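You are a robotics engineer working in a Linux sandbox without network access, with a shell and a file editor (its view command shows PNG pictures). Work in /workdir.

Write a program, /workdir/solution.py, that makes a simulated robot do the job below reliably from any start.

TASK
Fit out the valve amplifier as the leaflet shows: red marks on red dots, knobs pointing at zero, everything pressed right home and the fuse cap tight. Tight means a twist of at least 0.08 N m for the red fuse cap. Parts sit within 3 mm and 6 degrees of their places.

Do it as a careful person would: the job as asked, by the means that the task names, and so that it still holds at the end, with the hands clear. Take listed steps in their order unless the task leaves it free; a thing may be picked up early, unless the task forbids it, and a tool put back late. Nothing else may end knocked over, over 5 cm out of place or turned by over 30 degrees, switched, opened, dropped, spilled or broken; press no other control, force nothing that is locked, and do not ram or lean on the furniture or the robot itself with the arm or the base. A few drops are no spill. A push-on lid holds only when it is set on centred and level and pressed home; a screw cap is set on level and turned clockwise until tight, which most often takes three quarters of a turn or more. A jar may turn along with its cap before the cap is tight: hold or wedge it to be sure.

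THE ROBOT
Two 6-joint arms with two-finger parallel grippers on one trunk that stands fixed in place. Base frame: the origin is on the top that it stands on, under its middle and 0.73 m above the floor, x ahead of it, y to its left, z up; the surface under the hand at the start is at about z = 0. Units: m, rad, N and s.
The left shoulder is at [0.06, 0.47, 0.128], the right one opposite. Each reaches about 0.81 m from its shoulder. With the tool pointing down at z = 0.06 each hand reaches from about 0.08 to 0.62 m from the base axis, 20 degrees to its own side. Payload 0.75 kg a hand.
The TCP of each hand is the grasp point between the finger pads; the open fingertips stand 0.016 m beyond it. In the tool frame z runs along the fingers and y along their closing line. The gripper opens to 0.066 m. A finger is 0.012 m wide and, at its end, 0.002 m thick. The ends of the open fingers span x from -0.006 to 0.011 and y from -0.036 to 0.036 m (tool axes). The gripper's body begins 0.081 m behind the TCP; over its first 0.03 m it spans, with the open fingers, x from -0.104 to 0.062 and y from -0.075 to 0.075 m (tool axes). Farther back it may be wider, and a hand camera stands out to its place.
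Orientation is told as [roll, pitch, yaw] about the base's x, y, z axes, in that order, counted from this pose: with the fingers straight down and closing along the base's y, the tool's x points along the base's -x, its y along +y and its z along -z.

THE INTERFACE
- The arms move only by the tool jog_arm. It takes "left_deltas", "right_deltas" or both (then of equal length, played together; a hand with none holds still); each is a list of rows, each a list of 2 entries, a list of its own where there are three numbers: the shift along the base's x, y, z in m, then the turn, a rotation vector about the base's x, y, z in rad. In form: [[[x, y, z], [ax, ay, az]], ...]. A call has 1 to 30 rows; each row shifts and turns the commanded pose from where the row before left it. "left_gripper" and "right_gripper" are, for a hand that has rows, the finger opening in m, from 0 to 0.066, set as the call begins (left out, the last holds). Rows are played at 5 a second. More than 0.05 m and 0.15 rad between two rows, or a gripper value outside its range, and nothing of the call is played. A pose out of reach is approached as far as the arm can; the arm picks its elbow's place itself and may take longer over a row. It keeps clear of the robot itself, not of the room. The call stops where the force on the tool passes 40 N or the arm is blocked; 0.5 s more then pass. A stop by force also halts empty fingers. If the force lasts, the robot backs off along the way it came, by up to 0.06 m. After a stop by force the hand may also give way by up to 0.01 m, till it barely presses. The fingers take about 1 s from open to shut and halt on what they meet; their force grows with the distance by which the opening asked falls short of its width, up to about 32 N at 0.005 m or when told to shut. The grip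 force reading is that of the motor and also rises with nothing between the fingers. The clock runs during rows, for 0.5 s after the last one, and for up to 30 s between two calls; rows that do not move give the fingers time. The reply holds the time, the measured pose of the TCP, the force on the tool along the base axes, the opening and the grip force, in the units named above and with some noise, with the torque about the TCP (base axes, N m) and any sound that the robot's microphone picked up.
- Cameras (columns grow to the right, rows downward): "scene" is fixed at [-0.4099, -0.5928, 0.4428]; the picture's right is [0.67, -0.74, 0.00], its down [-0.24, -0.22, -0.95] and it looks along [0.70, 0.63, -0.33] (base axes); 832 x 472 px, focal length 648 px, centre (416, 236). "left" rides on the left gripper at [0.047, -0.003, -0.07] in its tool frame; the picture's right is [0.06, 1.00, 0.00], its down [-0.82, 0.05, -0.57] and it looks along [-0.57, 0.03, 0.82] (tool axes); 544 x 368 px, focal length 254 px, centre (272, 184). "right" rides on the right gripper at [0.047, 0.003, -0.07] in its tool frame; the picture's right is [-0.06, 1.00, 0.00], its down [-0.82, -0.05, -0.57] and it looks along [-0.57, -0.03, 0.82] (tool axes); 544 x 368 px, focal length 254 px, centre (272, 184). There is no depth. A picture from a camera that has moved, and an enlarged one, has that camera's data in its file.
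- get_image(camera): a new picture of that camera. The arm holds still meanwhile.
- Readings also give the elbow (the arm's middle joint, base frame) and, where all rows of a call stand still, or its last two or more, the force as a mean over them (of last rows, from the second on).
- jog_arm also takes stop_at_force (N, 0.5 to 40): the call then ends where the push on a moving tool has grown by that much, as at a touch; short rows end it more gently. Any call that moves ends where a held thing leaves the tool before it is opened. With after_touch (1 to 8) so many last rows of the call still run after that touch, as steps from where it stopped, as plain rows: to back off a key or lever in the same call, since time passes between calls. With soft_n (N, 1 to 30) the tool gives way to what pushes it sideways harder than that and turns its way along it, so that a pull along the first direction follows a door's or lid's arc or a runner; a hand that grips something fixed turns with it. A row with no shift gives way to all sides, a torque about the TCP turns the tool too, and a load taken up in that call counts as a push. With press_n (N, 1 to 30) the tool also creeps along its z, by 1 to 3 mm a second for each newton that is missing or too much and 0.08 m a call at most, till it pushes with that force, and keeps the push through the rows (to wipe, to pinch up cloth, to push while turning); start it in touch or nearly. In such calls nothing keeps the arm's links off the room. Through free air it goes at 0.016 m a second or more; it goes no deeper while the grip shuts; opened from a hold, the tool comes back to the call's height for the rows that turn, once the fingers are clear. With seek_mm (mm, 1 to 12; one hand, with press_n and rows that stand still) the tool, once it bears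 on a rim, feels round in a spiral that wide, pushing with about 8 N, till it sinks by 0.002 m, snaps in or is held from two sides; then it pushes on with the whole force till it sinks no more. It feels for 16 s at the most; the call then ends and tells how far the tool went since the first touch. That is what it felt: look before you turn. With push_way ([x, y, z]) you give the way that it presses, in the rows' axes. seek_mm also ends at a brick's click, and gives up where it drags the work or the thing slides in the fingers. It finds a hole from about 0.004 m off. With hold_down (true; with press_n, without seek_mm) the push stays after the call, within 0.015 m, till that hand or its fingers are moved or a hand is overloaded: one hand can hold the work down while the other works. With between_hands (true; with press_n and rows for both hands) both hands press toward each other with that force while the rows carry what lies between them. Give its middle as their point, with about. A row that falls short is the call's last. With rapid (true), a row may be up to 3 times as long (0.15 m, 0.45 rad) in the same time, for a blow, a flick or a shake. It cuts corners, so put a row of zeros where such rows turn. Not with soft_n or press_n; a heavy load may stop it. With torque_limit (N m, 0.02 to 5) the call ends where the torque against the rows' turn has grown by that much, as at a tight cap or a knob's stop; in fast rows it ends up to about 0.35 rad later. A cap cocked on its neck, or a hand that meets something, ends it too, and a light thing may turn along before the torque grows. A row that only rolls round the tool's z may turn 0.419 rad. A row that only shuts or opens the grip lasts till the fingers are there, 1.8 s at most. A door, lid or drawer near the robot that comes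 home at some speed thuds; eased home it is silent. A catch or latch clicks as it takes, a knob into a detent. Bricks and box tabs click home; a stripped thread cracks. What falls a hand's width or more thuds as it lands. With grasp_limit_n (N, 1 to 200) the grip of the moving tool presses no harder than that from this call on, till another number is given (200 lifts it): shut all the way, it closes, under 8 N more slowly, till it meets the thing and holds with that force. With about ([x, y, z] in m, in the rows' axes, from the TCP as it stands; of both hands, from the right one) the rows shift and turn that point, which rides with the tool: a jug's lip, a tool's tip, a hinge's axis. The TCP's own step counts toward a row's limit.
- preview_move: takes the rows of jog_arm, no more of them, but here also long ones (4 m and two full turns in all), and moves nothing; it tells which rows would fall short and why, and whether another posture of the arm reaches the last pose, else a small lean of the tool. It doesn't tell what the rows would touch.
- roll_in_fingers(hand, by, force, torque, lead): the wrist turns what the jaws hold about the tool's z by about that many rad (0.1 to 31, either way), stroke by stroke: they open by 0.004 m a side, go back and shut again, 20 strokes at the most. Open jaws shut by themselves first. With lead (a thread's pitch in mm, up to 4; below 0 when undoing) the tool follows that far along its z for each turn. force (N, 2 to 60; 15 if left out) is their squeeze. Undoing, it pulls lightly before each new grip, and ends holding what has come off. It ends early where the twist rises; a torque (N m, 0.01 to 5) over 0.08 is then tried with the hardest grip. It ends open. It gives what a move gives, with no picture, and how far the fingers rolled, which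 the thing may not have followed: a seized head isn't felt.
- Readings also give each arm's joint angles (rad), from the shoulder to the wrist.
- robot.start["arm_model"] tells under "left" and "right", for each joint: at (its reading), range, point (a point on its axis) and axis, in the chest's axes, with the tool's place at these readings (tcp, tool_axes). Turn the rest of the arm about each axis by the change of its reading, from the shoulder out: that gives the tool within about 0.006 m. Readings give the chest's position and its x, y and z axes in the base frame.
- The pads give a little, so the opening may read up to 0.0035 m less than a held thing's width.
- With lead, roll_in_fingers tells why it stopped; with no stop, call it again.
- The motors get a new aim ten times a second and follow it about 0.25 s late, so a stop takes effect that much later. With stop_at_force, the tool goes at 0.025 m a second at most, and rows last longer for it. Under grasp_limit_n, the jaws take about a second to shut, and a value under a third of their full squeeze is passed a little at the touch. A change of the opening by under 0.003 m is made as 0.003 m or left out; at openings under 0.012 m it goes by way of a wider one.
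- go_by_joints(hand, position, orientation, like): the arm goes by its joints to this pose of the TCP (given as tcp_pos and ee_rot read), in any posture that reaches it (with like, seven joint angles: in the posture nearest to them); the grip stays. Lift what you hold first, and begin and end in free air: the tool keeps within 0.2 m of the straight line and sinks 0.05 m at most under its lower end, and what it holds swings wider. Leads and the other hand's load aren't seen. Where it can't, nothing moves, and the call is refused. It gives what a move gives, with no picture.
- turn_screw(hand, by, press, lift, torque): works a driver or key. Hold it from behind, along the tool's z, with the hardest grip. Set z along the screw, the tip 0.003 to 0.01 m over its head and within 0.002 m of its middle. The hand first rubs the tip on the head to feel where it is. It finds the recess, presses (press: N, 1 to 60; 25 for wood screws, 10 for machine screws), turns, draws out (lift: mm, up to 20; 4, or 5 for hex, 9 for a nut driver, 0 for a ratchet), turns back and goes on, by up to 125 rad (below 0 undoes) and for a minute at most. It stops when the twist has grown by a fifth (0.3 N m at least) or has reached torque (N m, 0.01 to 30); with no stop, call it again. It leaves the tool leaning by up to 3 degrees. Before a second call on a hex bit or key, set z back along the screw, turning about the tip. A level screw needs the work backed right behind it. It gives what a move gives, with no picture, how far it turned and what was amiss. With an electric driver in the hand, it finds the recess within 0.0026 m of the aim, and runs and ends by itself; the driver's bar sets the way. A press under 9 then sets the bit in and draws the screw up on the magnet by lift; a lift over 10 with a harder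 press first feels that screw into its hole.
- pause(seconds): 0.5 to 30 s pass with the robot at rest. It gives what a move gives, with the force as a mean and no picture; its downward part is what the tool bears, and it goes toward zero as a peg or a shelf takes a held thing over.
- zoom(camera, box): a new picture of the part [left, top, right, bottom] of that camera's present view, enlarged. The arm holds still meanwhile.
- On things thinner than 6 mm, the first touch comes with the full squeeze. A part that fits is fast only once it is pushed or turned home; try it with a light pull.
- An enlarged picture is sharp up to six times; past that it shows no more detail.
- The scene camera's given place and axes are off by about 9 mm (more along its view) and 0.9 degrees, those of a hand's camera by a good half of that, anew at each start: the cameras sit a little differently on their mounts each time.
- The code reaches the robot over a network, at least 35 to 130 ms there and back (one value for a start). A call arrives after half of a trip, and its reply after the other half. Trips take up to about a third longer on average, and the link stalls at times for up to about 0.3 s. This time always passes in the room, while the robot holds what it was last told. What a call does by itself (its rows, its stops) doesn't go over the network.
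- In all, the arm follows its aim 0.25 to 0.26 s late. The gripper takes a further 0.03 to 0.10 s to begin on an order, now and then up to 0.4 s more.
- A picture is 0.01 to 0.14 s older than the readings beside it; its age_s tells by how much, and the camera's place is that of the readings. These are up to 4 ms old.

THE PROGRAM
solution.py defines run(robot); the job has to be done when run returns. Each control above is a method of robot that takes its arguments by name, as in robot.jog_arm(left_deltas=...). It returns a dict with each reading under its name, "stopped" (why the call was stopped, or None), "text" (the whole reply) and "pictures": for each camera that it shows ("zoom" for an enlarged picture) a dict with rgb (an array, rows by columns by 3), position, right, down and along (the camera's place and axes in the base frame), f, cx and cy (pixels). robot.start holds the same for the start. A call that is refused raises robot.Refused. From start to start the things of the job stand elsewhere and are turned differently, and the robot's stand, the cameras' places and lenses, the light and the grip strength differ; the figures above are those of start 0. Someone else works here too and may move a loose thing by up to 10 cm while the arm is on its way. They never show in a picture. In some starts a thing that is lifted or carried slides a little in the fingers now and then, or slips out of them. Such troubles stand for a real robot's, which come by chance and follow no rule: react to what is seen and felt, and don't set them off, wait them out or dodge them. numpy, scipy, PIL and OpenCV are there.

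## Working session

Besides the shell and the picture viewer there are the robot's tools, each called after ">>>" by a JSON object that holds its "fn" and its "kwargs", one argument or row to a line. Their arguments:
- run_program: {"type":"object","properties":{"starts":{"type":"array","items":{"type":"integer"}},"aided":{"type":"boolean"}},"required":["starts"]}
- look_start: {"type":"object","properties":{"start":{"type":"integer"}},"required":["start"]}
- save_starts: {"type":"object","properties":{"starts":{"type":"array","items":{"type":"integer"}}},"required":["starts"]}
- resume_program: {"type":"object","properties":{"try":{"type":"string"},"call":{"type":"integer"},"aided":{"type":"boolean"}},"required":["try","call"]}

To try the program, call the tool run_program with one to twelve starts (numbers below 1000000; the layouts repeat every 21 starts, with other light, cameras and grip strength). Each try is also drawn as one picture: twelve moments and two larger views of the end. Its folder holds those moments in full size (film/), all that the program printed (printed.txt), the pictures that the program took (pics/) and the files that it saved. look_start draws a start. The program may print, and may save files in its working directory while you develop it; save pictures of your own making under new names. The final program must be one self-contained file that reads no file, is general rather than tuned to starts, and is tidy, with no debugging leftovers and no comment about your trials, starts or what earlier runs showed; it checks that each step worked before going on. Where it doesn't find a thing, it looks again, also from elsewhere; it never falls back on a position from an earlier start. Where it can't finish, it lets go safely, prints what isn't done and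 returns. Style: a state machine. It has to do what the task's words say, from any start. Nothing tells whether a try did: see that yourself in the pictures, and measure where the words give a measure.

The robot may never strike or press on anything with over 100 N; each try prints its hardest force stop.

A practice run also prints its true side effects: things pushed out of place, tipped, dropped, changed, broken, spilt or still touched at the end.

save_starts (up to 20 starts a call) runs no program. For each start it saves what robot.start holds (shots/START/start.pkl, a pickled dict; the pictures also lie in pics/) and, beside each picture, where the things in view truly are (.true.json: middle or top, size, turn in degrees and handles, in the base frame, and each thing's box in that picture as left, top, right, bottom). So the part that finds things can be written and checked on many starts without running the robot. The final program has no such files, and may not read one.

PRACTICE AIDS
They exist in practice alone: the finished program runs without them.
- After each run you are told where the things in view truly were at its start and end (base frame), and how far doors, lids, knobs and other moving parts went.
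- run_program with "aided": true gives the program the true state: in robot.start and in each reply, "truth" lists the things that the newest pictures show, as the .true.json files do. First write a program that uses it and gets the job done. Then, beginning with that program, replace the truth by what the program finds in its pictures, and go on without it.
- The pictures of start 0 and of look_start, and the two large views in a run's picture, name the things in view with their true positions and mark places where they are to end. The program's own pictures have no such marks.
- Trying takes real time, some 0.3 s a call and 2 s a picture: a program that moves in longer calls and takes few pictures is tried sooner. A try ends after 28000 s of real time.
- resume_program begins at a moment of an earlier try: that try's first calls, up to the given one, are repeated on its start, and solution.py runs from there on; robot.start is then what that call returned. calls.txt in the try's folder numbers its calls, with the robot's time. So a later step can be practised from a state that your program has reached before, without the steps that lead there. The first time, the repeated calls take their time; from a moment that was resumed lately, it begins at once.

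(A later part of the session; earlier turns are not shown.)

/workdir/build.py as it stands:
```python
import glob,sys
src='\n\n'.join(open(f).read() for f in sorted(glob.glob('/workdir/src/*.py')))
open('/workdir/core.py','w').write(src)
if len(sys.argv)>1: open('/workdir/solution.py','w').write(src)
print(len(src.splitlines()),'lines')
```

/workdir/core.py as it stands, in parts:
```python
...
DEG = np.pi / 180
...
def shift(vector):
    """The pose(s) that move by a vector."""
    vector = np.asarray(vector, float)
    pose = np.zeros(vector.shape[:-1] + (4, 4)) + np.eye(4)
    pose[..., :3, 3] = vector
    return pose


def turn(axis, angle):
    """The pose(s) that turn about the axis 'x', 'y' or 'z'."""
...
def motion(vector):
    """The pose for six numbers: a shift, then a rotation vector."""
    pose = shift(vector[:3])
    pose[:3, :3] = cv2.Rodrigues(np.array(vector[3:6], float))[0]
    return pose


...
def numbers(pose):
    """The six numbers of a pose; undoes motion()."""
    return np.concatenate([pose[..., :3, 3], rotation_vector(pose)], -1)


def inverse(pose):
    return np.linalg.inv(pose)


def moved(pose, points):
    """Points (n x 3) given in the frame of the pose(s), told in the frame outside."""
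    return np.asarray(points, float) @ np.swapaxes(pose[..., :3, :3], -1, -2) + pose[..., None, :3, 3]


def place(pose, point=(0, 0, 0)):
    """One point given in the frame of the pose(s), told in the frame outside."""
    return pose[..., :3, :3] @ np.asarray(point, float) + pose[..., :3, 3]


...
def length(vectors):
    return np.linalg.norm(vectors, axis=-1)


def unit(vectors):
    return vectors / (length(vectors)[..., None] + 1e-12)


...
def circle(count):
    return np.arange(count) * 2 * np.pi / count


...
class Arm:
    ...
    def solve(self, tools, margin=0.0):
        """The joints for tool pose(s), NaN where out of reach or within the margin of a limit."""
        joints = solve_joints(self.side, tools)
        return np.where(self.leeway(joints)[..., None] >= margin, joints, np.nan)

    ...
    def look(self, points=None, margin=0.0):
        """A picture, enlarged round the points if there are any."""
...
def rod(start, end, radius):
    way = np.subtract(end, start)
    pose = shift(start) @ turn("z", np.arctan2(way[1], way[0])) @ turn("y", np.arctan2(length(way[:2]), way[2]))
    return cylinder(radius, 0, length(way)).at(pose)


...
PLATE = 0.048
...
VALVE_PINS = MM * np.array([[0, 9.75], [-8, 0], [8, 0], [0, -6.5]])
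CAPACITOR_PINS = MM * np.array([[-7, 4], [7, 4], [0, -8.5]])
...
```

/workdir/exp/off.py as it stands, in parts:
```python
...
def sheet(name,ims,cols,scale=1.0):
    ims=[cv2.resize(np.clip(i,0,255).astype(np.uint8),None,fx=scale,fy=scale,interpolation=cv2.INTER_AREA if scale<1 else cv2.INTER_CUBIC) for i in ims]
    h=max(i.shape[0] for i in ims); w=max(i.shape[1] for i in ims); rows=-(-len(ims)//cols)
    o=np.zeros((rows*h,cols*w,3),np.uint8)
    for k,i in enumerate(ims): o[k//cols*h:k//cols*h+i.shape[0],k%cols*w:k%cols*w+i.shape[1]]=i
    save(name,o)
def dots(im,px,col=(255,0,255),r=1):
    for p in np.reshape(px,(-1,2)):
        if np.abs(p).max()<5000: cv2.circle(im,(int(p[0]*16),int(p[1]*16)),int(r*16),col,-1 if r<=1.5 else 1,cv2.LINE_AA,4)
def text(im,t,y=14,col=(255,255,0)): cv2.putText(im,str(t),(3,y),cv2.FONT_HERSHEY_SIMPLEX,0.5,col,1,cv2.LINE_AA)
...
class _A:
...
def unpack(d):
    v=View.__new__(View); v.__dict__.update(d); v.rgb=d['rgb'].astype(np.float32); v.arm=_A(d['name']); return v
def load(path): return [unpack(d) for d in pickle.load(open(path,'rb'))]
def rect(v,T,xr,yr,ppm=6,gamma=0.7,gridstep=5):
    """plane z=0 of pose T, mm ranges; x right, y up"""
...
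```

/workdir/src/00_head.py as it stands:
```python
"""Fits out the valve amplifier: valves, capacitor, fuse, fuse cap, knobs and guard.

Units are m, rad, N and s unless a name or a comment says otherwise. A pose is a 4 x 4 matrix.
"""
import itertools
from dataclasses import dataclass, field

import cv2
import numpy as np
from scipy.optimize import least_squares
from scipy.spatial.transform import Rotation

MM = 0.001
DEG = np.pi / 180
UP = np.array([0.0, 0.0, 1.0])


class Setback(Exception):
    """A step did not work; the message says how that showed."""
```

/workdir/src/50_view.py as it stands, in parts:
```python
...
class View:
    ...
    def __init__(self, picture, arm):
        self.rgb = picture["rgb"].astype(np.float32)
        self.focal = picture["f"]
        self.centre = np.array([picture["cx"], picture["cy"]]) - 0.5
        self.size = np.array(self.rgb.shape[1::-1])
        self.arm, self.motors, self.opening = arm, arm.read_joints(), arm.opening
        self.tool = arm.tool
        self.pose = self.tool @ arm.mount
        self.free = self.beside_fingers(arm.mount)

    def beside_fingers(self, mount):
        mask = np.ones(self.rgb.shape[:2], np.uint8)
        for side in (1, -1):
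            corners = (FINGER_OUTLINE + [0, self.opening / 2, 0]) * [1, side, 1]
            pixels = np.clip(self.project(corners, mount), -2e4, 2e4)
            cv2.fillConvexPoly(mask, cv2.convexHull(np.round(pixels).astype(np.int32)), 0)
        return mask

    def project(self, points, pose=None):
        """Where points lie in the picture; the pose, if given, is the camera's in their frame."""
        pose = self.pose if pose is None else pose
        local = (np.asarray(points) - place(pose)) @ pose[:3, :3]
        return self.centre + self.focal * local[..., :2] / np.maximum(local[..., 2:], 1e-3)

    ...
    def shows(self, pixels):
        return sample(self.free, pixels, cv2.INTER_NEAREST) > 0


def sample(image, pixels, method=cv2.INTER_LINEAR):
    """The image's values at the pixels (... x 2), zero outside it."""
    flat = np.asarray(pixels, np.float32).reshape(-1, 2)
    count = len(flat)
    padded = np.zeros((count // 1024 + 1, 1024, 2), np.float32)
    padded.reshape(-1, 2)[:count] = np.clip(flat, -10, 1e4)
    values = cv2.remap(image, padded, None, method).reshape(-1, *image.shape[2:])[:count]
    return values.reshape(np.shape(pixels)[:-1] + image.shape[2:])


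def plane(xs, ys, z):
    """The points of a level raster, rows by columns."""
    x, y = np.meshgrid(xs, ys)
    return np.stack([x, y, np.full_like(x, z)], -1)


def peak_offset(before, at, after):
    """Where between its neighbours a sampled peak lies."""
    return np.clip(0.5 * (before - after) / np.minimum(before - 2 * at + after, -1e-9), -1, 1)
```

View /workdir/v/a.png

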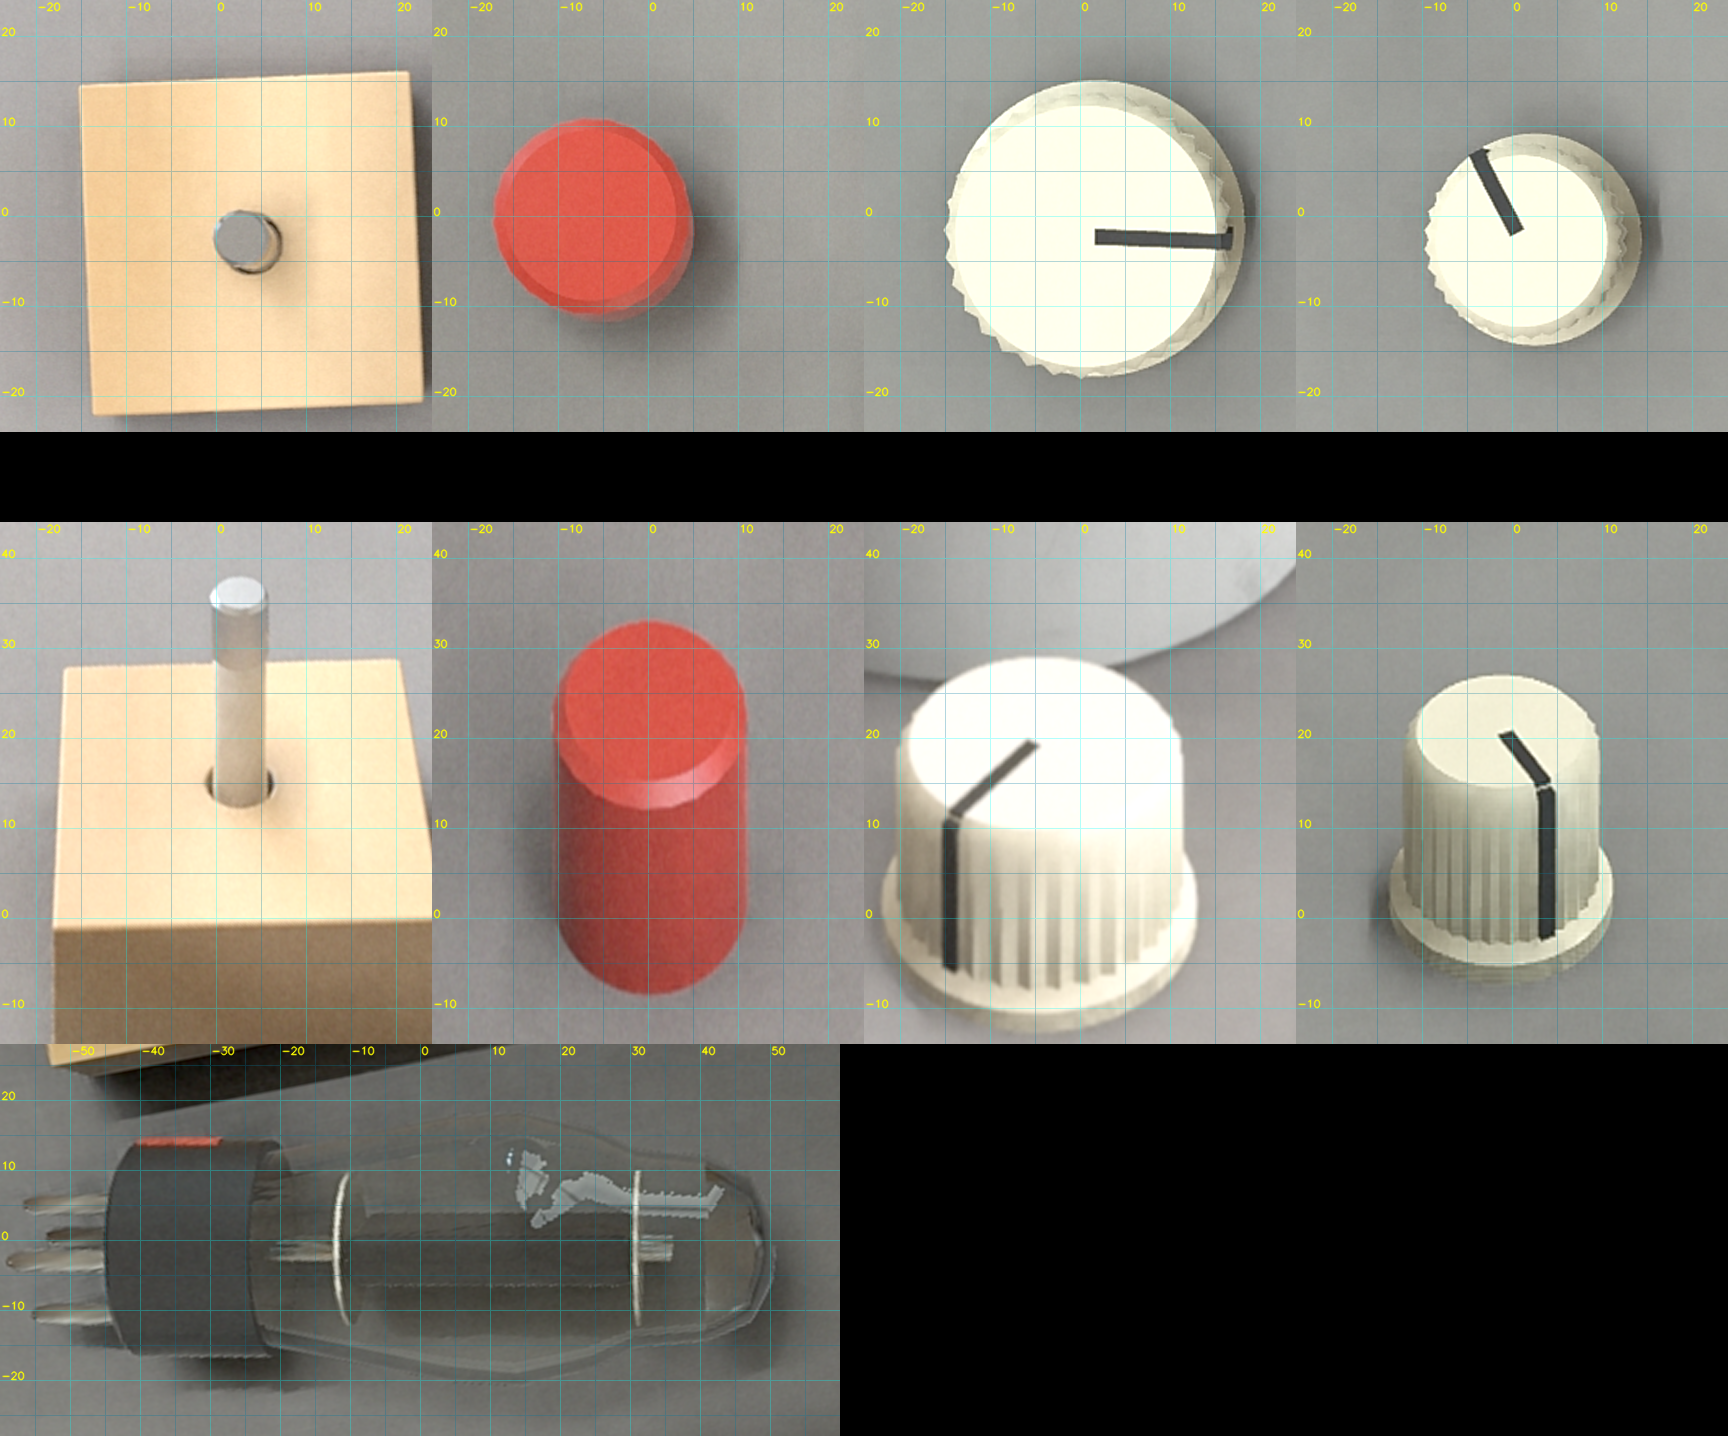

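View /workdir/v/b.png

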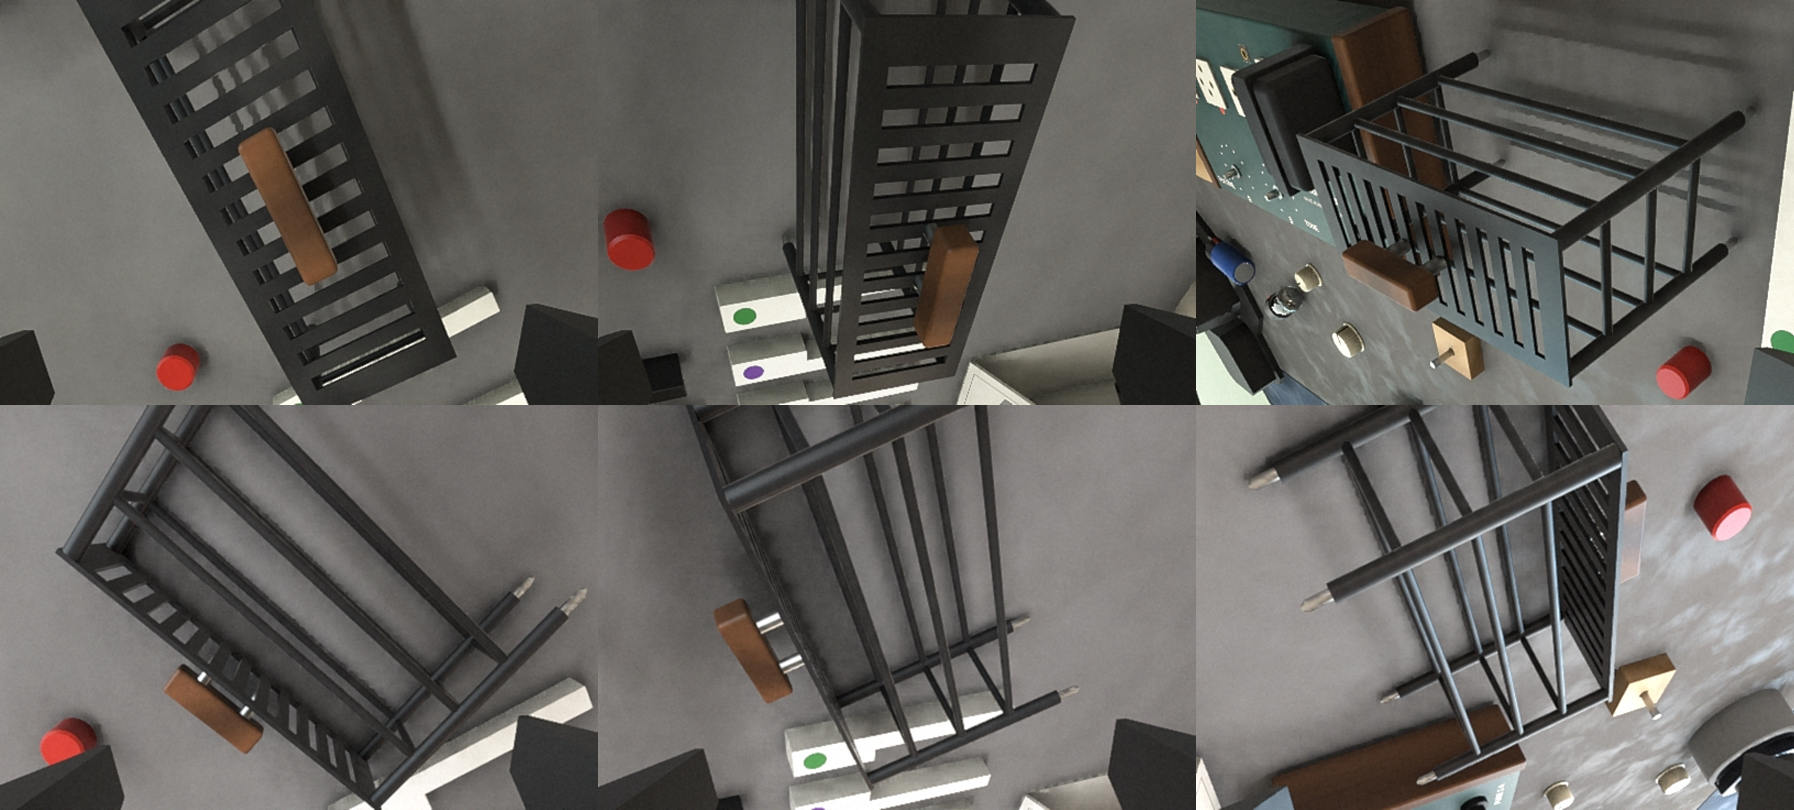

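```bash
cd /workdir/exp; cat > t4.py <<'EOF'
from off import *
V3=load('/workdir/runs/014_start3/views.pkl'); V2=load('/workdir/runs/014_start2/views.pkl')
G=[v for v in V3 if v.tag=='valve guard']; t=G[0].thing; c=np.array(t['centre'])
F=shift(c+[-0.003,-0.002,0])@turn('z',t['yaw']*DEG)
ims=[rect(G[0],F@shift([0,0,0.028]),(-90,90),(-80,80),4.5),rect(G[1],F@shift([0,0,0.0]),(-90,90),(-80,80),4.5)]
G=[v for v in V2 if v.tag=='valve guard']; t=G[0].thing; c=np.array(t['centre'])*[1,1,0]
F=shift(c)@turn('z',t['yaw']*DEG)
ims+=[rect(G[0],F@shift([0,0,0.143]),(-90,90),(-40,40),4.5),rect(G[0],F@shift([0,0,0.119]),(-90,90),(-40,40),4.5)]
sheet('a.png',ims,2)
C=[v for v in V2+V3 if v.tag=='cal' and v.name=='right']
for v in C: v.pose=v.cam
ims=[]
v=max(C,key=lambda v:unit(place(v.pose)-[0.08,0,0.048])[2]*(v.focal>330)); print(place(v.pose),v.focal)
ims.append(rect(v,shift([0,0,PLATE]),(-160,160),(-85,85),4,gridstep=10))
for v in C: print(place(v.pose),v.focal)
sheet('b.png',ims,1)
EOF
python3 t4.py
```

```text
[0.1  0.03 0.31] 515.5
[ 0.15 -0.08  0.26] 528.0
[ 0.16 -0.01  0.26] 543.4
[0.14 0.07 0.37] 476.8
[ 0.05 -0.1   0.39] 494.5
[0.14 0.06 0.27] 515.5
[ 0.06 -0.05  0.32] 502.4
[ 0.11 -0.14  0.27] 434.7
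[ 0.21 -0.    0.33] 505.2
[-0.02  0.02  0.28] 419.9
[-0.06 -0.05  0.3 ] 434.5
[ 0.12 -0.12  0.28] 510.7
[ 0.15 -0.04  0.28] 517.5
[0.13 0.04 0.37] 474.4
[ 0.02 -0.12  0.4 ] 525.1
[0.1  0.03 0.31] 515.5
[ 0.12 -0.11  0.37] 623.1
[ 0.1  -0.22  0.33] 467.3
[0.18 0.06 0.33] 584.1
```

View /workdir/v/a.png

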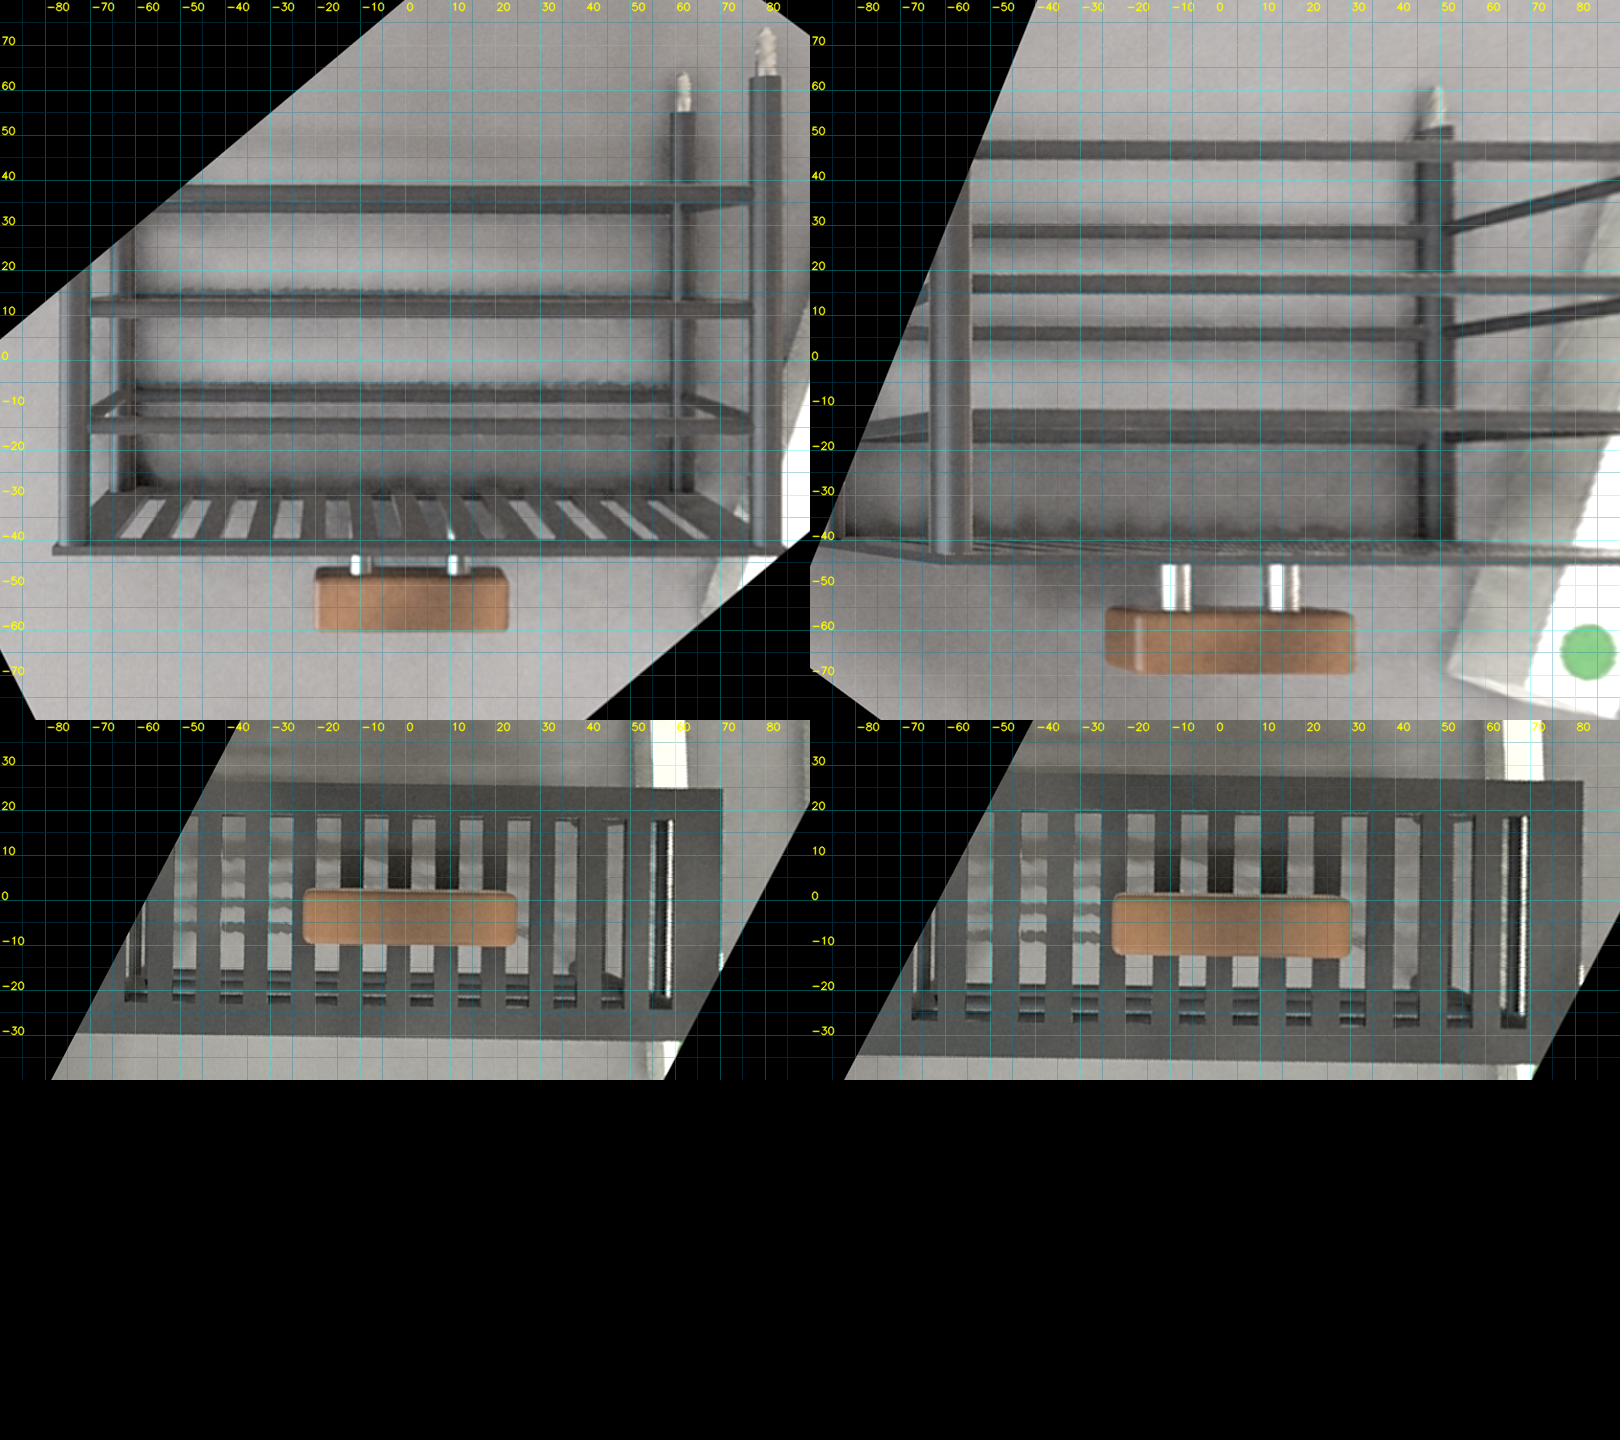

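View /workdir/v/b.png

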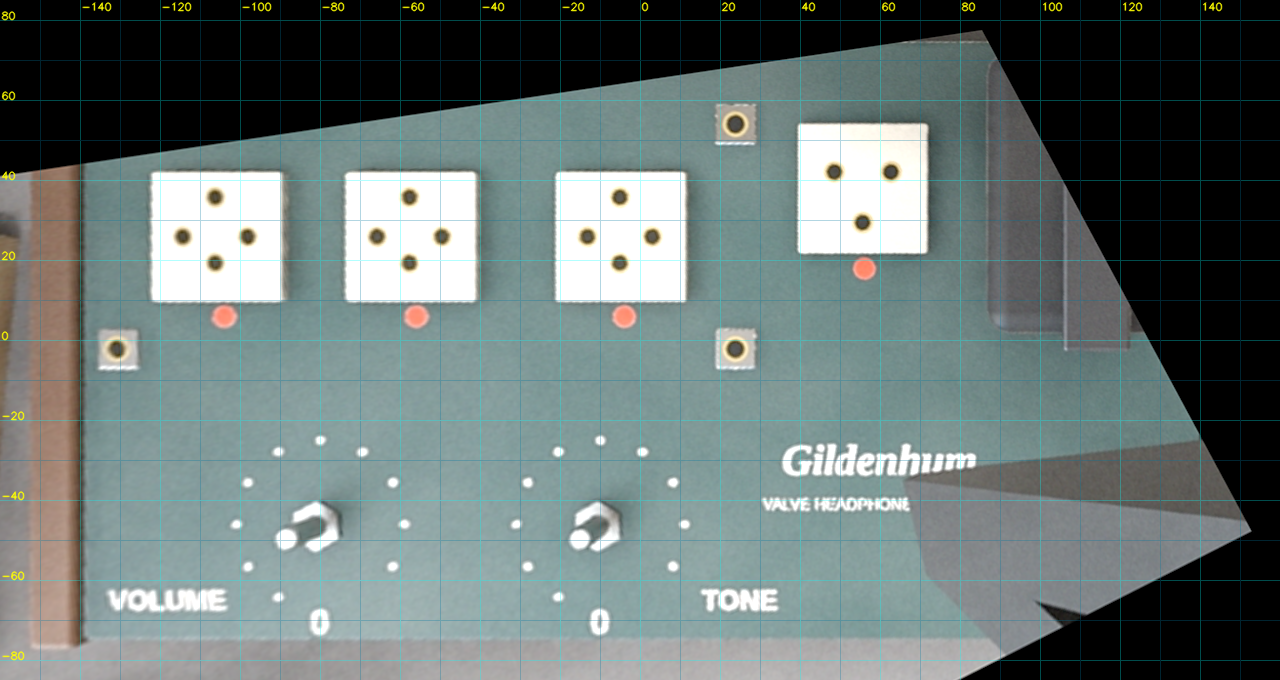

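```bash
cd /workdir
sed -i 's/^from scipy.spatial.transform import Rotation/from scipy.spatial import ConvexHull\n&/' src/00_head.py
cat > src/54_shapes.py <<'EOF'
# ------------------------------------------------------------------------------------------------
# What the things look like. Each is a set of convex pieces, sizes in mm. A part's frame has z up
# and its mark toward -y, and its origin in the face that it sits on when it is home.
# ------------------------------------------------------------------------------------------------

# How a piece differs from what is round it, as weights of log R, G and B; None: in any way.
LOOKS = {"dark": (0.0, -0.5, -0.5), "bright": (0.4, 0.4, 0.2), "red": (0.7, -0.7, 0.0),
         "blue": (-0.7, 0.0, 0.7), "wood": (1.0, 0.0, -1.0), "cream": (1.1, 1.1, -1.7), "any": None}


class Piece:
    def __init__(self, corners, look, weight=1.0, opaque=True):
        self.corners, self.look, self.weight = MM * np.array(corners, float), look, weight
        self.faces = None
        if opaque:
            self.faces = np.unique(ConvexHull(self.corners).equations.round(6), axis=0)

    def hides(self, eye, points):
        """Whether the piece lies between the eye and each of the points."""
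        start = self.faces[:, :3] @ eye + self.faces[:, 3] + 0.15 * MM
        slope = (points - eye) @ self.faces[:, :3].T
        share = -start / np.where(slope == 0, 1e-12, slope)
        return np.where(slope < 0, share, 0).max(1) < np.where(slope >= 0, share, 1).min(1).clip(max=1)


def lathe(profile, x=0.0, y=0.0, sides=32):
    """The corners of a round piece; the profile lists heights and radii."""
    return [[x + r * np.cos(a), y + r * np.sin(a), z] for z, r in profile for a in circle(sides)]


def brick(xs, ys, zs):
    return list(itertools.product(xs, ys, zs))


def bar(start, end, radius):
    solid = rod(start, end, radius)
    return moved(solid.pose, lathe([(-solid.half[2], radius), (solid.half[2], radius)], sides=12))


def pins(places, depth=16, radius=1.55):
    return [Piece(lathe([(-depth, 0.5), (2.5 - depth, radius), (0, radius)], *place / MM, sides=12), "bright", 0.7)
            for place in places]


def red_rib(radius, bottom, top):
    return Piece(brick((-2, 2), (-radius - 0.6, -radius + 0.2), (bottom, top)), "red", 3.0)


def mica(height):
    return Piece(lathe([(height - 0.35, 11), (height + 0.35, 11)]), "bright", 0.7, opaque=False)


def glass(profile):
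    return Piece(lathe(profile), "any", 0.4, opaque=False)


@dataclass(eq=False)
class Shape:
    """The body looks the same all round its z axis, if there are marks; the marks tell its turn."""
    body: list
    marks: list = field(default_factory=list)

    @property
    def pieces(self):
        return self.body + self.marks

    @property
    def corners(self):
        return np.vstack([piece.corners for piece in self.pieces])

    @property
    def middle(self):
        return (self.corners.min(0) + self.corners.max(0)) / 2


def knob_shape(radius):
    return Shape([Piece(lathe([(0, radius + 1.7), (2.5, radius + 1.7)]), "cream"),
                  Piece(lathe([(2.5, radius), (17.8, radius), (19, radius - 1.2)]), "cream", 0.7),
                  Piece(lathe([(19, radius - 1.2)]), "bright", opaque=False)],
                 [Piece(brick((-0.8, 0.8), (-radius + 0.5, -1), (19, 19.15)), "dark", 3.0),
                  Piece(brick((-0.8, 0.8), (-radius - 0.3, -radius), (3, 18)), "dark", 2.0)])


def guard_shape():
    feet = [(-77, -28), (77, -28), (77, 28), (-77, 28)]
    return Shape([Piece(bar((*foot, 0), (*foot, 104.5), 3.5), "dark") for foot in feet]
                 + [Piece(bar((*a, z), (*b, z), 1.8), "dark", 0.5) for a, b in zip(feet, feet[1:] + feet[:1])
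                    for z in (26, 52, 78)]
                 + [Piece(brick((-81, 81), (-31.5, 31.5), (104.5, 106.5)), "dark"),
                    Piece(brick((-24, 24), (-6, 6), (118, 132)), "wood", 3.0)]
                 + [Piece(brick((x - 3, x + 3), (-23, 23), (106.5,)), "bright", 0.5, opaque=False)
                    for x in np.arange(-5.5, 6) * 11.85]
                 + pins(MM * np.array(feet), 11, 2.0))


VALVE_BASE = Piece(lathe([(0, 14.4), (0.8, 15.2), (20, 15.2)]), "dark", 1.5)
SMALL_VALVE_SHAPE = Shape([VALVE_BASE, glass([(20, 13.4), (24, 14), (62, 14), (69, 11), (73, 3)]), mica(31.5), mica(54)],
                          [red_rib(15.2, 2, 14), *pins(VALVE_PINS)])
LARGE_VALVE_SHAPE = Shape([VALVE_BASE, glass([(20, 13.5), (48, 18.8), (55, 19.4), (64, 16.8), (72, 13.3)]),
                           glass([(72, 13.3), (81, 12.5), (88, 8), (91, 2)]), mica(30), mica(72)],
                          [red_rib(15.2, 2, 14), *pins(VALVE_PINS)])
CAPACITOR_SHAPE = Shape([Piece(lathe([(0, 14.6), (0.8, 15.4), (14, 15.4)]), "dark"),
                         Piece(lathe([(14, 16.8), (60, 16.8), (62, 15)]), "blue")],
                        [red_rib(15.4, 1, 13), *pins(CAPACITOR_PINS)])
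FUSE_SHAPE = Shape([Piece(lathe([(0, 3.15), (32, 3.15)], sides=16), "any")])
CAP_SHAPE = Shape([Piece(lathe([(0, 10.8), (20.5, 10.8), (22, 9.5)]), "red")])
LARGE_KNOB_SHAPE, SMALL_KNOB_SHAPE, GUARD_SHAPE = knob_shape(15.8), knob_shape(10.8), guard_shape()

BLOCK_TOP, FUSE_BLOCK_TOP = 21 * MM, 16 * MM
BLOCK_HOLES = MM * np.array([[x, y, 21] for x in (-33, 33) for y in (-33, 33)])
VALVE_BLOCK_SHAPE = Shape([Piece(brick((-62, 62), (-62, 62), (0, 21)), "wood")]
                          + [Piece(lathe([(21, 13)], x, y), "dark", opaque=False) for x, y, _ in BLOCK_HOLES / MM])
FUSE_BLOCK_SHAPE = Shape([Piece(brick((-20, 20), (-20, 20), (0, 16)), "wood"),
                          Piece(brick((-20, 20), (-20, 20), (16,)), "bright", opaque=False)])
EOF
cat > src/56_fitting.py <<'EOF'
# ------------------------------------------------------------------------------------------------
# Fitting a shape's outlines to the edges in pictures
# ------------------------------------------------------------------------------------------------

CLEAR_EDGE = 0.12


@dataclass
class Outline:
    """Points on the outlines of pieces: in the room, in the picture, and their outward normals."""
    points: np.ndarray
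    pixels: np.ndarray
    normals: np.ndarray
    owners: np.ndarray


def outline(view, pieces, pose, spacing, hiders=None, floor=-1.0):
    """The outlines that the view can show of the pieces, but for what lies below the floor."""
    camera = inverse(pose) @ view.pose
    points, normals, owners = [], [], []
    for index, piece in enumerate(pieces):
        pixels = view.project(piece.corners, camera)
        ring = cv2.convexHull(pixels.astype(np.float32), returnPoints=False).ravel()
        ring = np.append(ring, ring[0])
        depth = np.maximum((piece.corners[ring] - place(camera)) @ camera[:3, 2], 0.02)
        sides = np.diff(pixels[ring], axis=0)
        run = np.concatenate([[0], np.cumsum(length(sides) * (depth[1:] + depth[:-1]) / 2 / view.focal + 1e-9)])
        count = max(4, int(run[-1] / spacing))
        marks = (np.arange(count) + 0.5) * run[-1] / count
        side = np.searchsorted(run, marks) - 1
        share = ((marks - run[side]) / (run[side + 1] - run[side]))[:, None]
        points.append(piece.corners[ring[side]] * (1 - share) + piece.corners[ring[side + 1]] * share)
        normals.append(unit(sides[side][:, ::-1] * [1, -1]))
        owners.append(np.full(count, index))
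    points, normals, owners = np.vstack(points), np.vstack(normals), np.concatenate(owners)
    placed = moved(pose, points)
    pixels = view.project(placed)
    seen = view.shows(pixels) & (placed[:, 2] > floor)
    for piece in pieces if hiders is None else hiders:
        if piece.faces is not None and seen.any():
            seen[seen] = ~piece.hides(place(camera), points[seen])
    return Outline(placed[seen], pixels[seen], normals[seen], owners[seen])


def contrast(pieces, owners, drops):
    """How well the changes of log colour from inside to outside (n x ... x 3) suit each piece's look."""
    weights = np.float32([LOOKS[piece.look] or (0, 0, 0) for piece in pieces])[owners]
    weights = weights.reshape(len(owners), *[1] * (drops.ndim - 2), 3)
    return np.where(weights.any(-1), (drops * weights).sum(-1), length(drops) * 0.7)


def edge_candidates(view, pieces, line, reach):
    """For each outline point the strongest few edges across it: their distances (m) and strengths."""
    scale = view.focal / np.maximum((line.points - place(view.pose)) @ view.pose[:3, 2], 0.02)
    step = max(0.7, np.median(scale) * reach / 14)
    count = int(np.median(scale) * reach / step) + 4
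    steps = np.arange(-count, count + 1) * step
    across = line.pixels[:, None] + steps[:, None] * line.normals[:, None]
    along = line.normals[:, None, ::-1] * [-1, 1] * np.maximum(1, 0.4 * MM * scale)[:, None, None]
    profile = sum(sample(view.logs(step * 0.7), across + k * along) for k in (-1, 0, 1)) / 3
    drops = (profile[:, :-4] + 2 * profile[:, 1:-3] - 2 * profile[:, 3:-1] - profile[:, 4:]) / 3
    response = contrast(pieces, line.owners, drops) * view.shows_well(across[:, 2:-2])
    before, at, after = response[:, :-2], response[:, 1:-1], response[:, 2:]
    strength = np.where((at > before) & (at >= after) & (at > 0), at ** 2 / (at ** 2 + CLEAR_EDGE ** 2), 0)
    offsets = (steps[3:-3] + peak_offset(before, at, after) * step) / scale[:, None]
    best = np.argsort(-strength, 1)[:, :5]
    return np.take_along_axis(offsets, best, 1), np.take_along_axis(strength, best, 1), scale


@dataclass
class Fit:
    """A fitted pose; support tells for each piece what share of its outline lay on edges."""
    pose: np.ndarray
    score: float = 0.0
    support: np.ndarray = None
    amount: np.ndarray = None


def fit_outlines(views, pieces, pose, frame, doubt, reaches, floor=-1.0, start=None):
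    """Fits the pieces to the views' edges.

    The pose is what is expected, within doubt (six numbers, in the frame); the search begins at
    start, or there, and reaches less far in each round.
    """
    x = np.zeros(6) if start is None else numbers(inverse(frame) @ start @ inverse(pose) @ frame)
    weights = np.array([piece.weight for piece in pieces])
    spacing = max(1.2 * MM, length(np.ptp(np.vstack([piece.corners for piece in pieces]), axis=0)) / 60)
    for reach in reaches:
        current = frame @ motion(x)
        rows = []
        for view in views:
            line = outline(view, pieces, current @ inverse(frame) @ pose, spacing, floor=floor)
            if len(line.owners) >= 4:
                offsets, strengths, scale = edge_candidates(view, pieces, line, reach)
                local = moved(inverse(current), line.points)
                nudged = [view.project(moved(frame @ motion(x + 1e-5 * nudge), local)) for nudge in np.eye(6)]
                slopes = np.einsum("knd,nd->nk", nudged - line.pixels, line.normals) / 1e-5 / scale[:, None]
                rows.append((offsets, strengths, slopes, line.owners, np.maximum(0.2 * MM, 0.6 / scale)))
        if not rows:
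            return Fit(pose, 0.0, np.zeros(len(pieces)), np.zeros(len(pieces)))
        offsets, strengths, slopes, owners, noise = map(np.concatenate, zip(*rows))
        change = np.zeros(6)
        for share in np.geomspace(1 / 2, 1 / 6, 8):
            blur = np.maximum(noise, reach * share)
            belief = strengths * np.exp(-0.5 * ((offsets - (slopes @ change)[:, None]) / blur[:, None]) ** 2)
            total = belief.sum(1) + 1e-9
            trust = 0.3 * weights[owners] * total / (total + 0.15) / blur ** 2
            normal = slopes.T @ (slopes * trust[:, None]) + np.diag(1 / np.square(doubt))
            change = np.linalg.solve(normal, slopes.T @ (trust * (belief * offsets).sum(1) / total)
                                     - x / np.square(doubt))
        x = x + change
    misses = (offsets - (slopes @ change)[:, None]) / (1.6 * noise[:, None])
    hits = (strengths * np.exp(-0.5 * misses ** 2)).max(1)
    amount = np.bincount(owners, minlength=len(pieces)) * spacing
    support = np.bincount(owners, hits, len(pieces)) * spacing / (amount + 1e-9)
    score = (support * amount) @ weights / (amount @ weights)
    return Fit(frame @ motion(x) @ inverse(frame) @ pose, score, support, amount)


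def scan_outline(view, pieces, poses, shifts, cell, hiders=None, floor=-1.0, spacing=None):
    """How strongly edges support each pose moved by each shift: poses by shifts, in metres of outline."""
    weights = np.array([piece.weight for piece in pieces])
    spacing = spacing or 1.5 * cell
    scale = view.focal / length(place(poses[0]) - place(view.pose))
    step = max(1.0, 0.7 * cell * scale)
    logs = view.logs(0.6 * step)
    scores = np.zeros((len(poses), len(shifts)))
    for index, pose in enumerate(poses):
        line = outline(view, pieces, pose, spacing, hiders, floor)
        if len(line.owners):
            pixels = view.project(line.points[:, None] + shifts)
            normals = step * line.normals[:, None]
            drop = contrast(pieces, line.owners, sample(logs, pixels - normals) - sample(logs, pixels + normals))
            gain = drop * np.abs(drop) / (drop ** 2 + CLEAR_EDGE ** 2) * view.shows_well(pixels)
            scores[index] = spacing * weights[line.owners] @ (np.maximum(gain, -0.3) - 0.15)
    return scores


def best_turn(views, shape, pose, floor=-1.0, turns=circle(72)):
    """The pose turned about its own z so that the marks fit best."""
    poses = pose @ turn("z", turns)
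    scores = sum(scan_outline(view, shape.marks, poses, np.zeros((1, 3)), 0.8 * MM, shape.pieces, floor)[:, 0]
                 for view in views)
    return poses[scores.argmax()]
EOF
python3 - <<'EOF'
s=open('src/50_view.py').read()
s=s.replace('''        self.free = self.beside_fingers(arm.mount)
''','''        self.free = self.beside_fingers(arm.mount)
        self.inner = cv2.erode(self.free, np.ones((7, 7), np.uint8), borderValue=0)
        self.smoothed = {}
''')
s=s.replace('''        return sample(self.free, pixels, cv2.INTER_NEAREST) > 0
''','''        return sample(self.free, pixels, cv2.INTER_NEAREST) > 0

    def shows_well(self, pixels):
        return sample(self.inner, pixels, cv2.INTER_NEAREST) > 0

    def logs(self, blur):
        """The logarithms of the colours, blurred by about so many pixels."""
        level = round(2 * np.log2(max(blur, 0.6)))
        if level not in self.smoothed:
            self.smoothed[level] = np.log(cv2.GaussianBlur(self.rgb, (0, 0), 2 ** (level / 2)) + 12)
        return self.smoothed[level]
''')
open('src/50_view.py','w').write(s)
s=open('exp/off.py').read()
s=s.replace("v.arm=_A(d['name']); return v","v.arm=_A(d['name']); v.smoothed={}; v.inner=cv2.erode(v.free,np.ones((7,7),np.uint8),borderValue=0); return v")
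s+='''
COL={'dark':(0,255,0),'bright':(0,200,255),'red':(255,255,0),'blue':(255,255,0),'wood':(0,80,255),'cream':(255,0,255),'any':(255,0,255)}
def overlay(v,pieces,pose,floor=-1,im=None,gamma=0.75):
    if im is None: im=np.ascontiguousarray((255*(v.rgb/255)**gamma).astype(np.uint8))
    L=outline(v,pieces,pose,1.5*MM,floor=floor)
    for p,o in zip(L.pixels,L.owners): dots(im,p,COL[pieces[o].look],0.7)
    return im
'''
open('exp/off.py','w').write(s)
EOF
python3 build.py; cd exp; cat > t5.py <<'EOF'
from off import *
V=load('/workdir/runs/014_start2/views.pkl')+load('/workdir/runs/014_start3/views.pkl')
SH={'small valve':SMALL_VALVE_SHAPE,'large valve':LARGE_VALVE_SHAPE,'blue can capacitor':CAPACITOR_SHAPE,'red fuse cap':CAP_SHAPE,'large cream knob':LARGE_KNOB_SHAPE,'small cream knob':SMALL_KNOB_SHAPE,'valve guard':GUARD_SHAPE,'beech valve block':VALVE_BLOCK_SHAPE,'beech fuse block':FUSE_BLOCK_SHAPE,'ceramic fuse':FUSE_SHAPE}
ims=[]
for v in V:
    if v.tag not in SH: continue
    t=v.thing; sh=SH[v.tag]; c=np.array(t['centre']); t0=time.time()
    lying=t['tilt']>45
    base=(turn('x',np.pi/2) if lying else np.eye(4))@shift(-sh.middle*[0,0,1])
    yaws=circle(36) if lying else circle(36)[:18] if 'guard' in v.tag else circle(48)[:12] if 'block' in v.tag else [0]
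    poses=shift(c)@turn('z',yaws)@base
    g=np.arange(-12,13,2)*MM; shifts=plane(g,g,0.0).reshape(-1,3)
    floor=0.0205 if 'valve' in v.tag and not lying and 'block' not in v.tag and 'guard' not in v.tag else 0.016 if v.tag=='ceramic fuse' else -1
    S=scan_outline(v,sh.body,poses,shifts,2*MM,floor=floor); i,j=np.unravel_index(S.argmax(),S.shape)
    pose=shift(shifts[j])@poses[i]; t1=time.time()
    fr=shift(place(pose,sh.middle))@turn('z',yaws[i]); doubt=[0.01,0.01,0.0007,0.015,1e-4 if lying and 'guard' not in v.tag else 0.01,0.2]
    f=fit_outlines([v],sh.body,pose,fr,doubt,(5*MM,3*MM,1.5*MM),floor)
    if sh.marks:
        pose=best_turn([v],sh,f.pose,floor); doubt[4]=0.1 if lying else 0.01
        f=fit_outlines([v],sh.pieces,pose,fr,doubt,(1.5*MM,MM),floor)
    d=place(f.pose,sh.middle*[0,0,1])-c
    print(v.tag[:16].ljust(16),'%.2f'%f.score,d*1000,'mark',f.pose[:3,1]*-1,f.support[:7],'%.2f %.2f'%(t1-t0,time.time()-t1))
    im=overlay(v,sh.pieces,f.pose,floor); text(im,'%s %.2f'%(v.tag,f.score)); ims.append(im[:,60:-60])
sheet('a.png',ims[33:65],8,0.58)
EOF
python3 t5.py | tr -s ' ' | tail -32
```

```text
1189 lines
ceramic fuse 0.79 [ 2.86 -2.42 0.01] mark [ 0. -1. 0.] [0.79] 0.00 0.01
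ceramic fuse 0.48 [ 2.37 -1.92 -0.09] mark [-0.01 -1. -0. ] [0.48] 0.00 0.01
ceramic fuse 0.51 [ 2.48 -1.45 -0.13] mark [ 0.04 -1. -0. ] [0.51] 0.00 0.01
red fuse cap 0.75 [-0.08 -2.49 0.24] mark [ 0.03 -1. -0.02] [0.75] 0.00 0.01
red fuse cap 0.69 [ 0.37 -2.08 -0.23] mark [-0.02 -1. -0. ] [0.69] 0.00 0.01
red fuse cap 0.77 [-0.21 -3.38 -0.56] mark [-0.01 -1. 0. ] [0.77] 0.00 0.01
valve guard 0.54 [ 0.64 -4.13 -1.41] mark [-0. 0. -1.] [0.48 0.64 0.72 0.65 0.74 0.76 0.65] 0.83 0.03
valve guard 0.58 [ 0.81 -4.89 -2.17] mark [-0.01 -0.01 -1. ] [0.1 0.83 0.77 0.51 0.89 0.86 0.55] 0.88 0.03
valve guard 0.40 [ 2.68 -4.14 -1.13] mark [-0.01 -0. -1. ] [0.46 0.5 0.42 0.49 0.54 0.49 0.48] 0.91 0.03
beech fuse block 0.75 [ 2.48 -2.55 0.66] mark [ 0.04 -1. -0. ] [0.64 0.87] 0.03 0.01
beech fuse block 0.71 [ 2.06 -2.24 -0.66] mark [ 0.04 -1. -0. ] [0.57 0.87] 0.03 0.01
beech fuse block 0.65 [ 2.54 -0.6 -0.37] mark [ 0.04 -1. -0.01] [0.56 0.75] 0.02 0.01
small valve 0.56 [ 3.4 -4.76 -0.13] mark [-0.87 0.45 0.21] [0.59 0.34 0.76 0.31 0.63 0.7 0.62] 0.08 0.07
small valve 0.41 [ 3.35 -4.41 0.43] mark [-0.03 -0. -1. ] [0.53 0.35 0.26 0.34 0. 0.14 0.16] 0.08 0.06
small valve 0.43 [ 4.41 -3.84 1.45] mark [-0.87 0.45 -0.21] [0.55 0.35 0.23 0.35 0. 0.18 0. ] 0.08 0.06
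small valve 0.47 [ 1.9 -4.33 -0.55] mark [-0.96 -0.03 0.29] [0.7 0.37 0.63 0.13 0.59 0.35 0. ] 0.08 0.07
small valve 0.47 [ 2.81 -4.08 -0.46] mark [-0.58 -0.03 -0.82] [0.68 0.37 0.2 0.34 0. 0.33 0.26] 0.08 0.07
small valve 0.50 [ 2.51 -2.47 0.64] mark [-0.96 -0.03 0.27] [0.61 0.41 0.46 0.39 0.46 0. 0. ] 0.08 0.06
large valve 0.26 [ 2.21 -4.09 1.09] mark [ 0.44 -0.9 0. ] [0.18 0.51 0.46 0.25 0.14 0. 0. ] 0.00 0.06
large valve 0.43 [ 3.67 -2.8 0.49] mark [ 0.05 -1. -0. ] [0.6 0.32 0.28 0.22 0.23 0. 0. ] 0.00 0.05
large valve 0.50 [ 2.79 -2.22 0.36] mark [-0.97 0.25 -0. ] [0.61 0.29 0.21 0.1 0.56 0.7 0. ] 0.00 0.05
blue can capacit 0.60 [ 2.83 -4.15 -0.33] mark [-0.45 -0.18 -0.88] [0.65 0.54 0. 0.7 0.64 0.67] 0.05 0.06
blue can capacit 0.55 [ 3.46 -1.12 3.68] mark [ 0.93 0.35 -0.02] [0.66 0.49 0.58 0.51 0.46 0.49] 0.06 0.06
blue can capacit 0.55 [ 2.32 -4.72 0.52] mark [0.92 0.38 0.13] [0.76 0.53 0. 0.25 0.35 0.12] 0.05 0.06
large cream knob 0.67 [ 2.94 -3.03 0.51] mark [ 0.92 0.4 -0. ] [0.59 0.32 0.69 0.92 0.91] 0.01 0.04
large cream knob 0.63 [ 3.89 -2.35 0.5 ] mark [0.91 0.41 0. ] [0.54 0.36 0.53 0.86 0.91] 0.00 0.05
small cream knob 0.59 [ 2.06 -3.52 0.78] mark [ 0.64 0.77 -0. ] [0.7 0.28 0.35 0.89 0.76] 0.01 0.04
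small cream knob 0.63 [ 3. -3.1 0.56] mark [0.64 0.77 0. ] [0.58 0.31 0.47 0.92 0.89] 0.01 0.04
small cream knob 0.62 [ 3.48 -3.44 -0.06] mark [0.65 0.76 0. ] [0.41 0.3 0.59 0.88 0.9 ] 0.00 0.05
beech valve bloc 0.38 [ 3.27 -4.24 2.16] mark [-0. -1. 0.01] [0.64 0.02 0.12 0.02 0.14] 0.05 0.01
beech valve bloc 0.30 [ 4.09 -2.62 0.44] mark [ 0.01 -1. 0. ] [0.47 0.09 0.07 0.01 0.06] 0.06 0.01
beech valve bloc 0.44 [ 2.76 -3.97 -0.14] mark [-0.01 -1. -0.01] [0.59 0.25 0.25 0.06 0.27] 0.06 0.01
```

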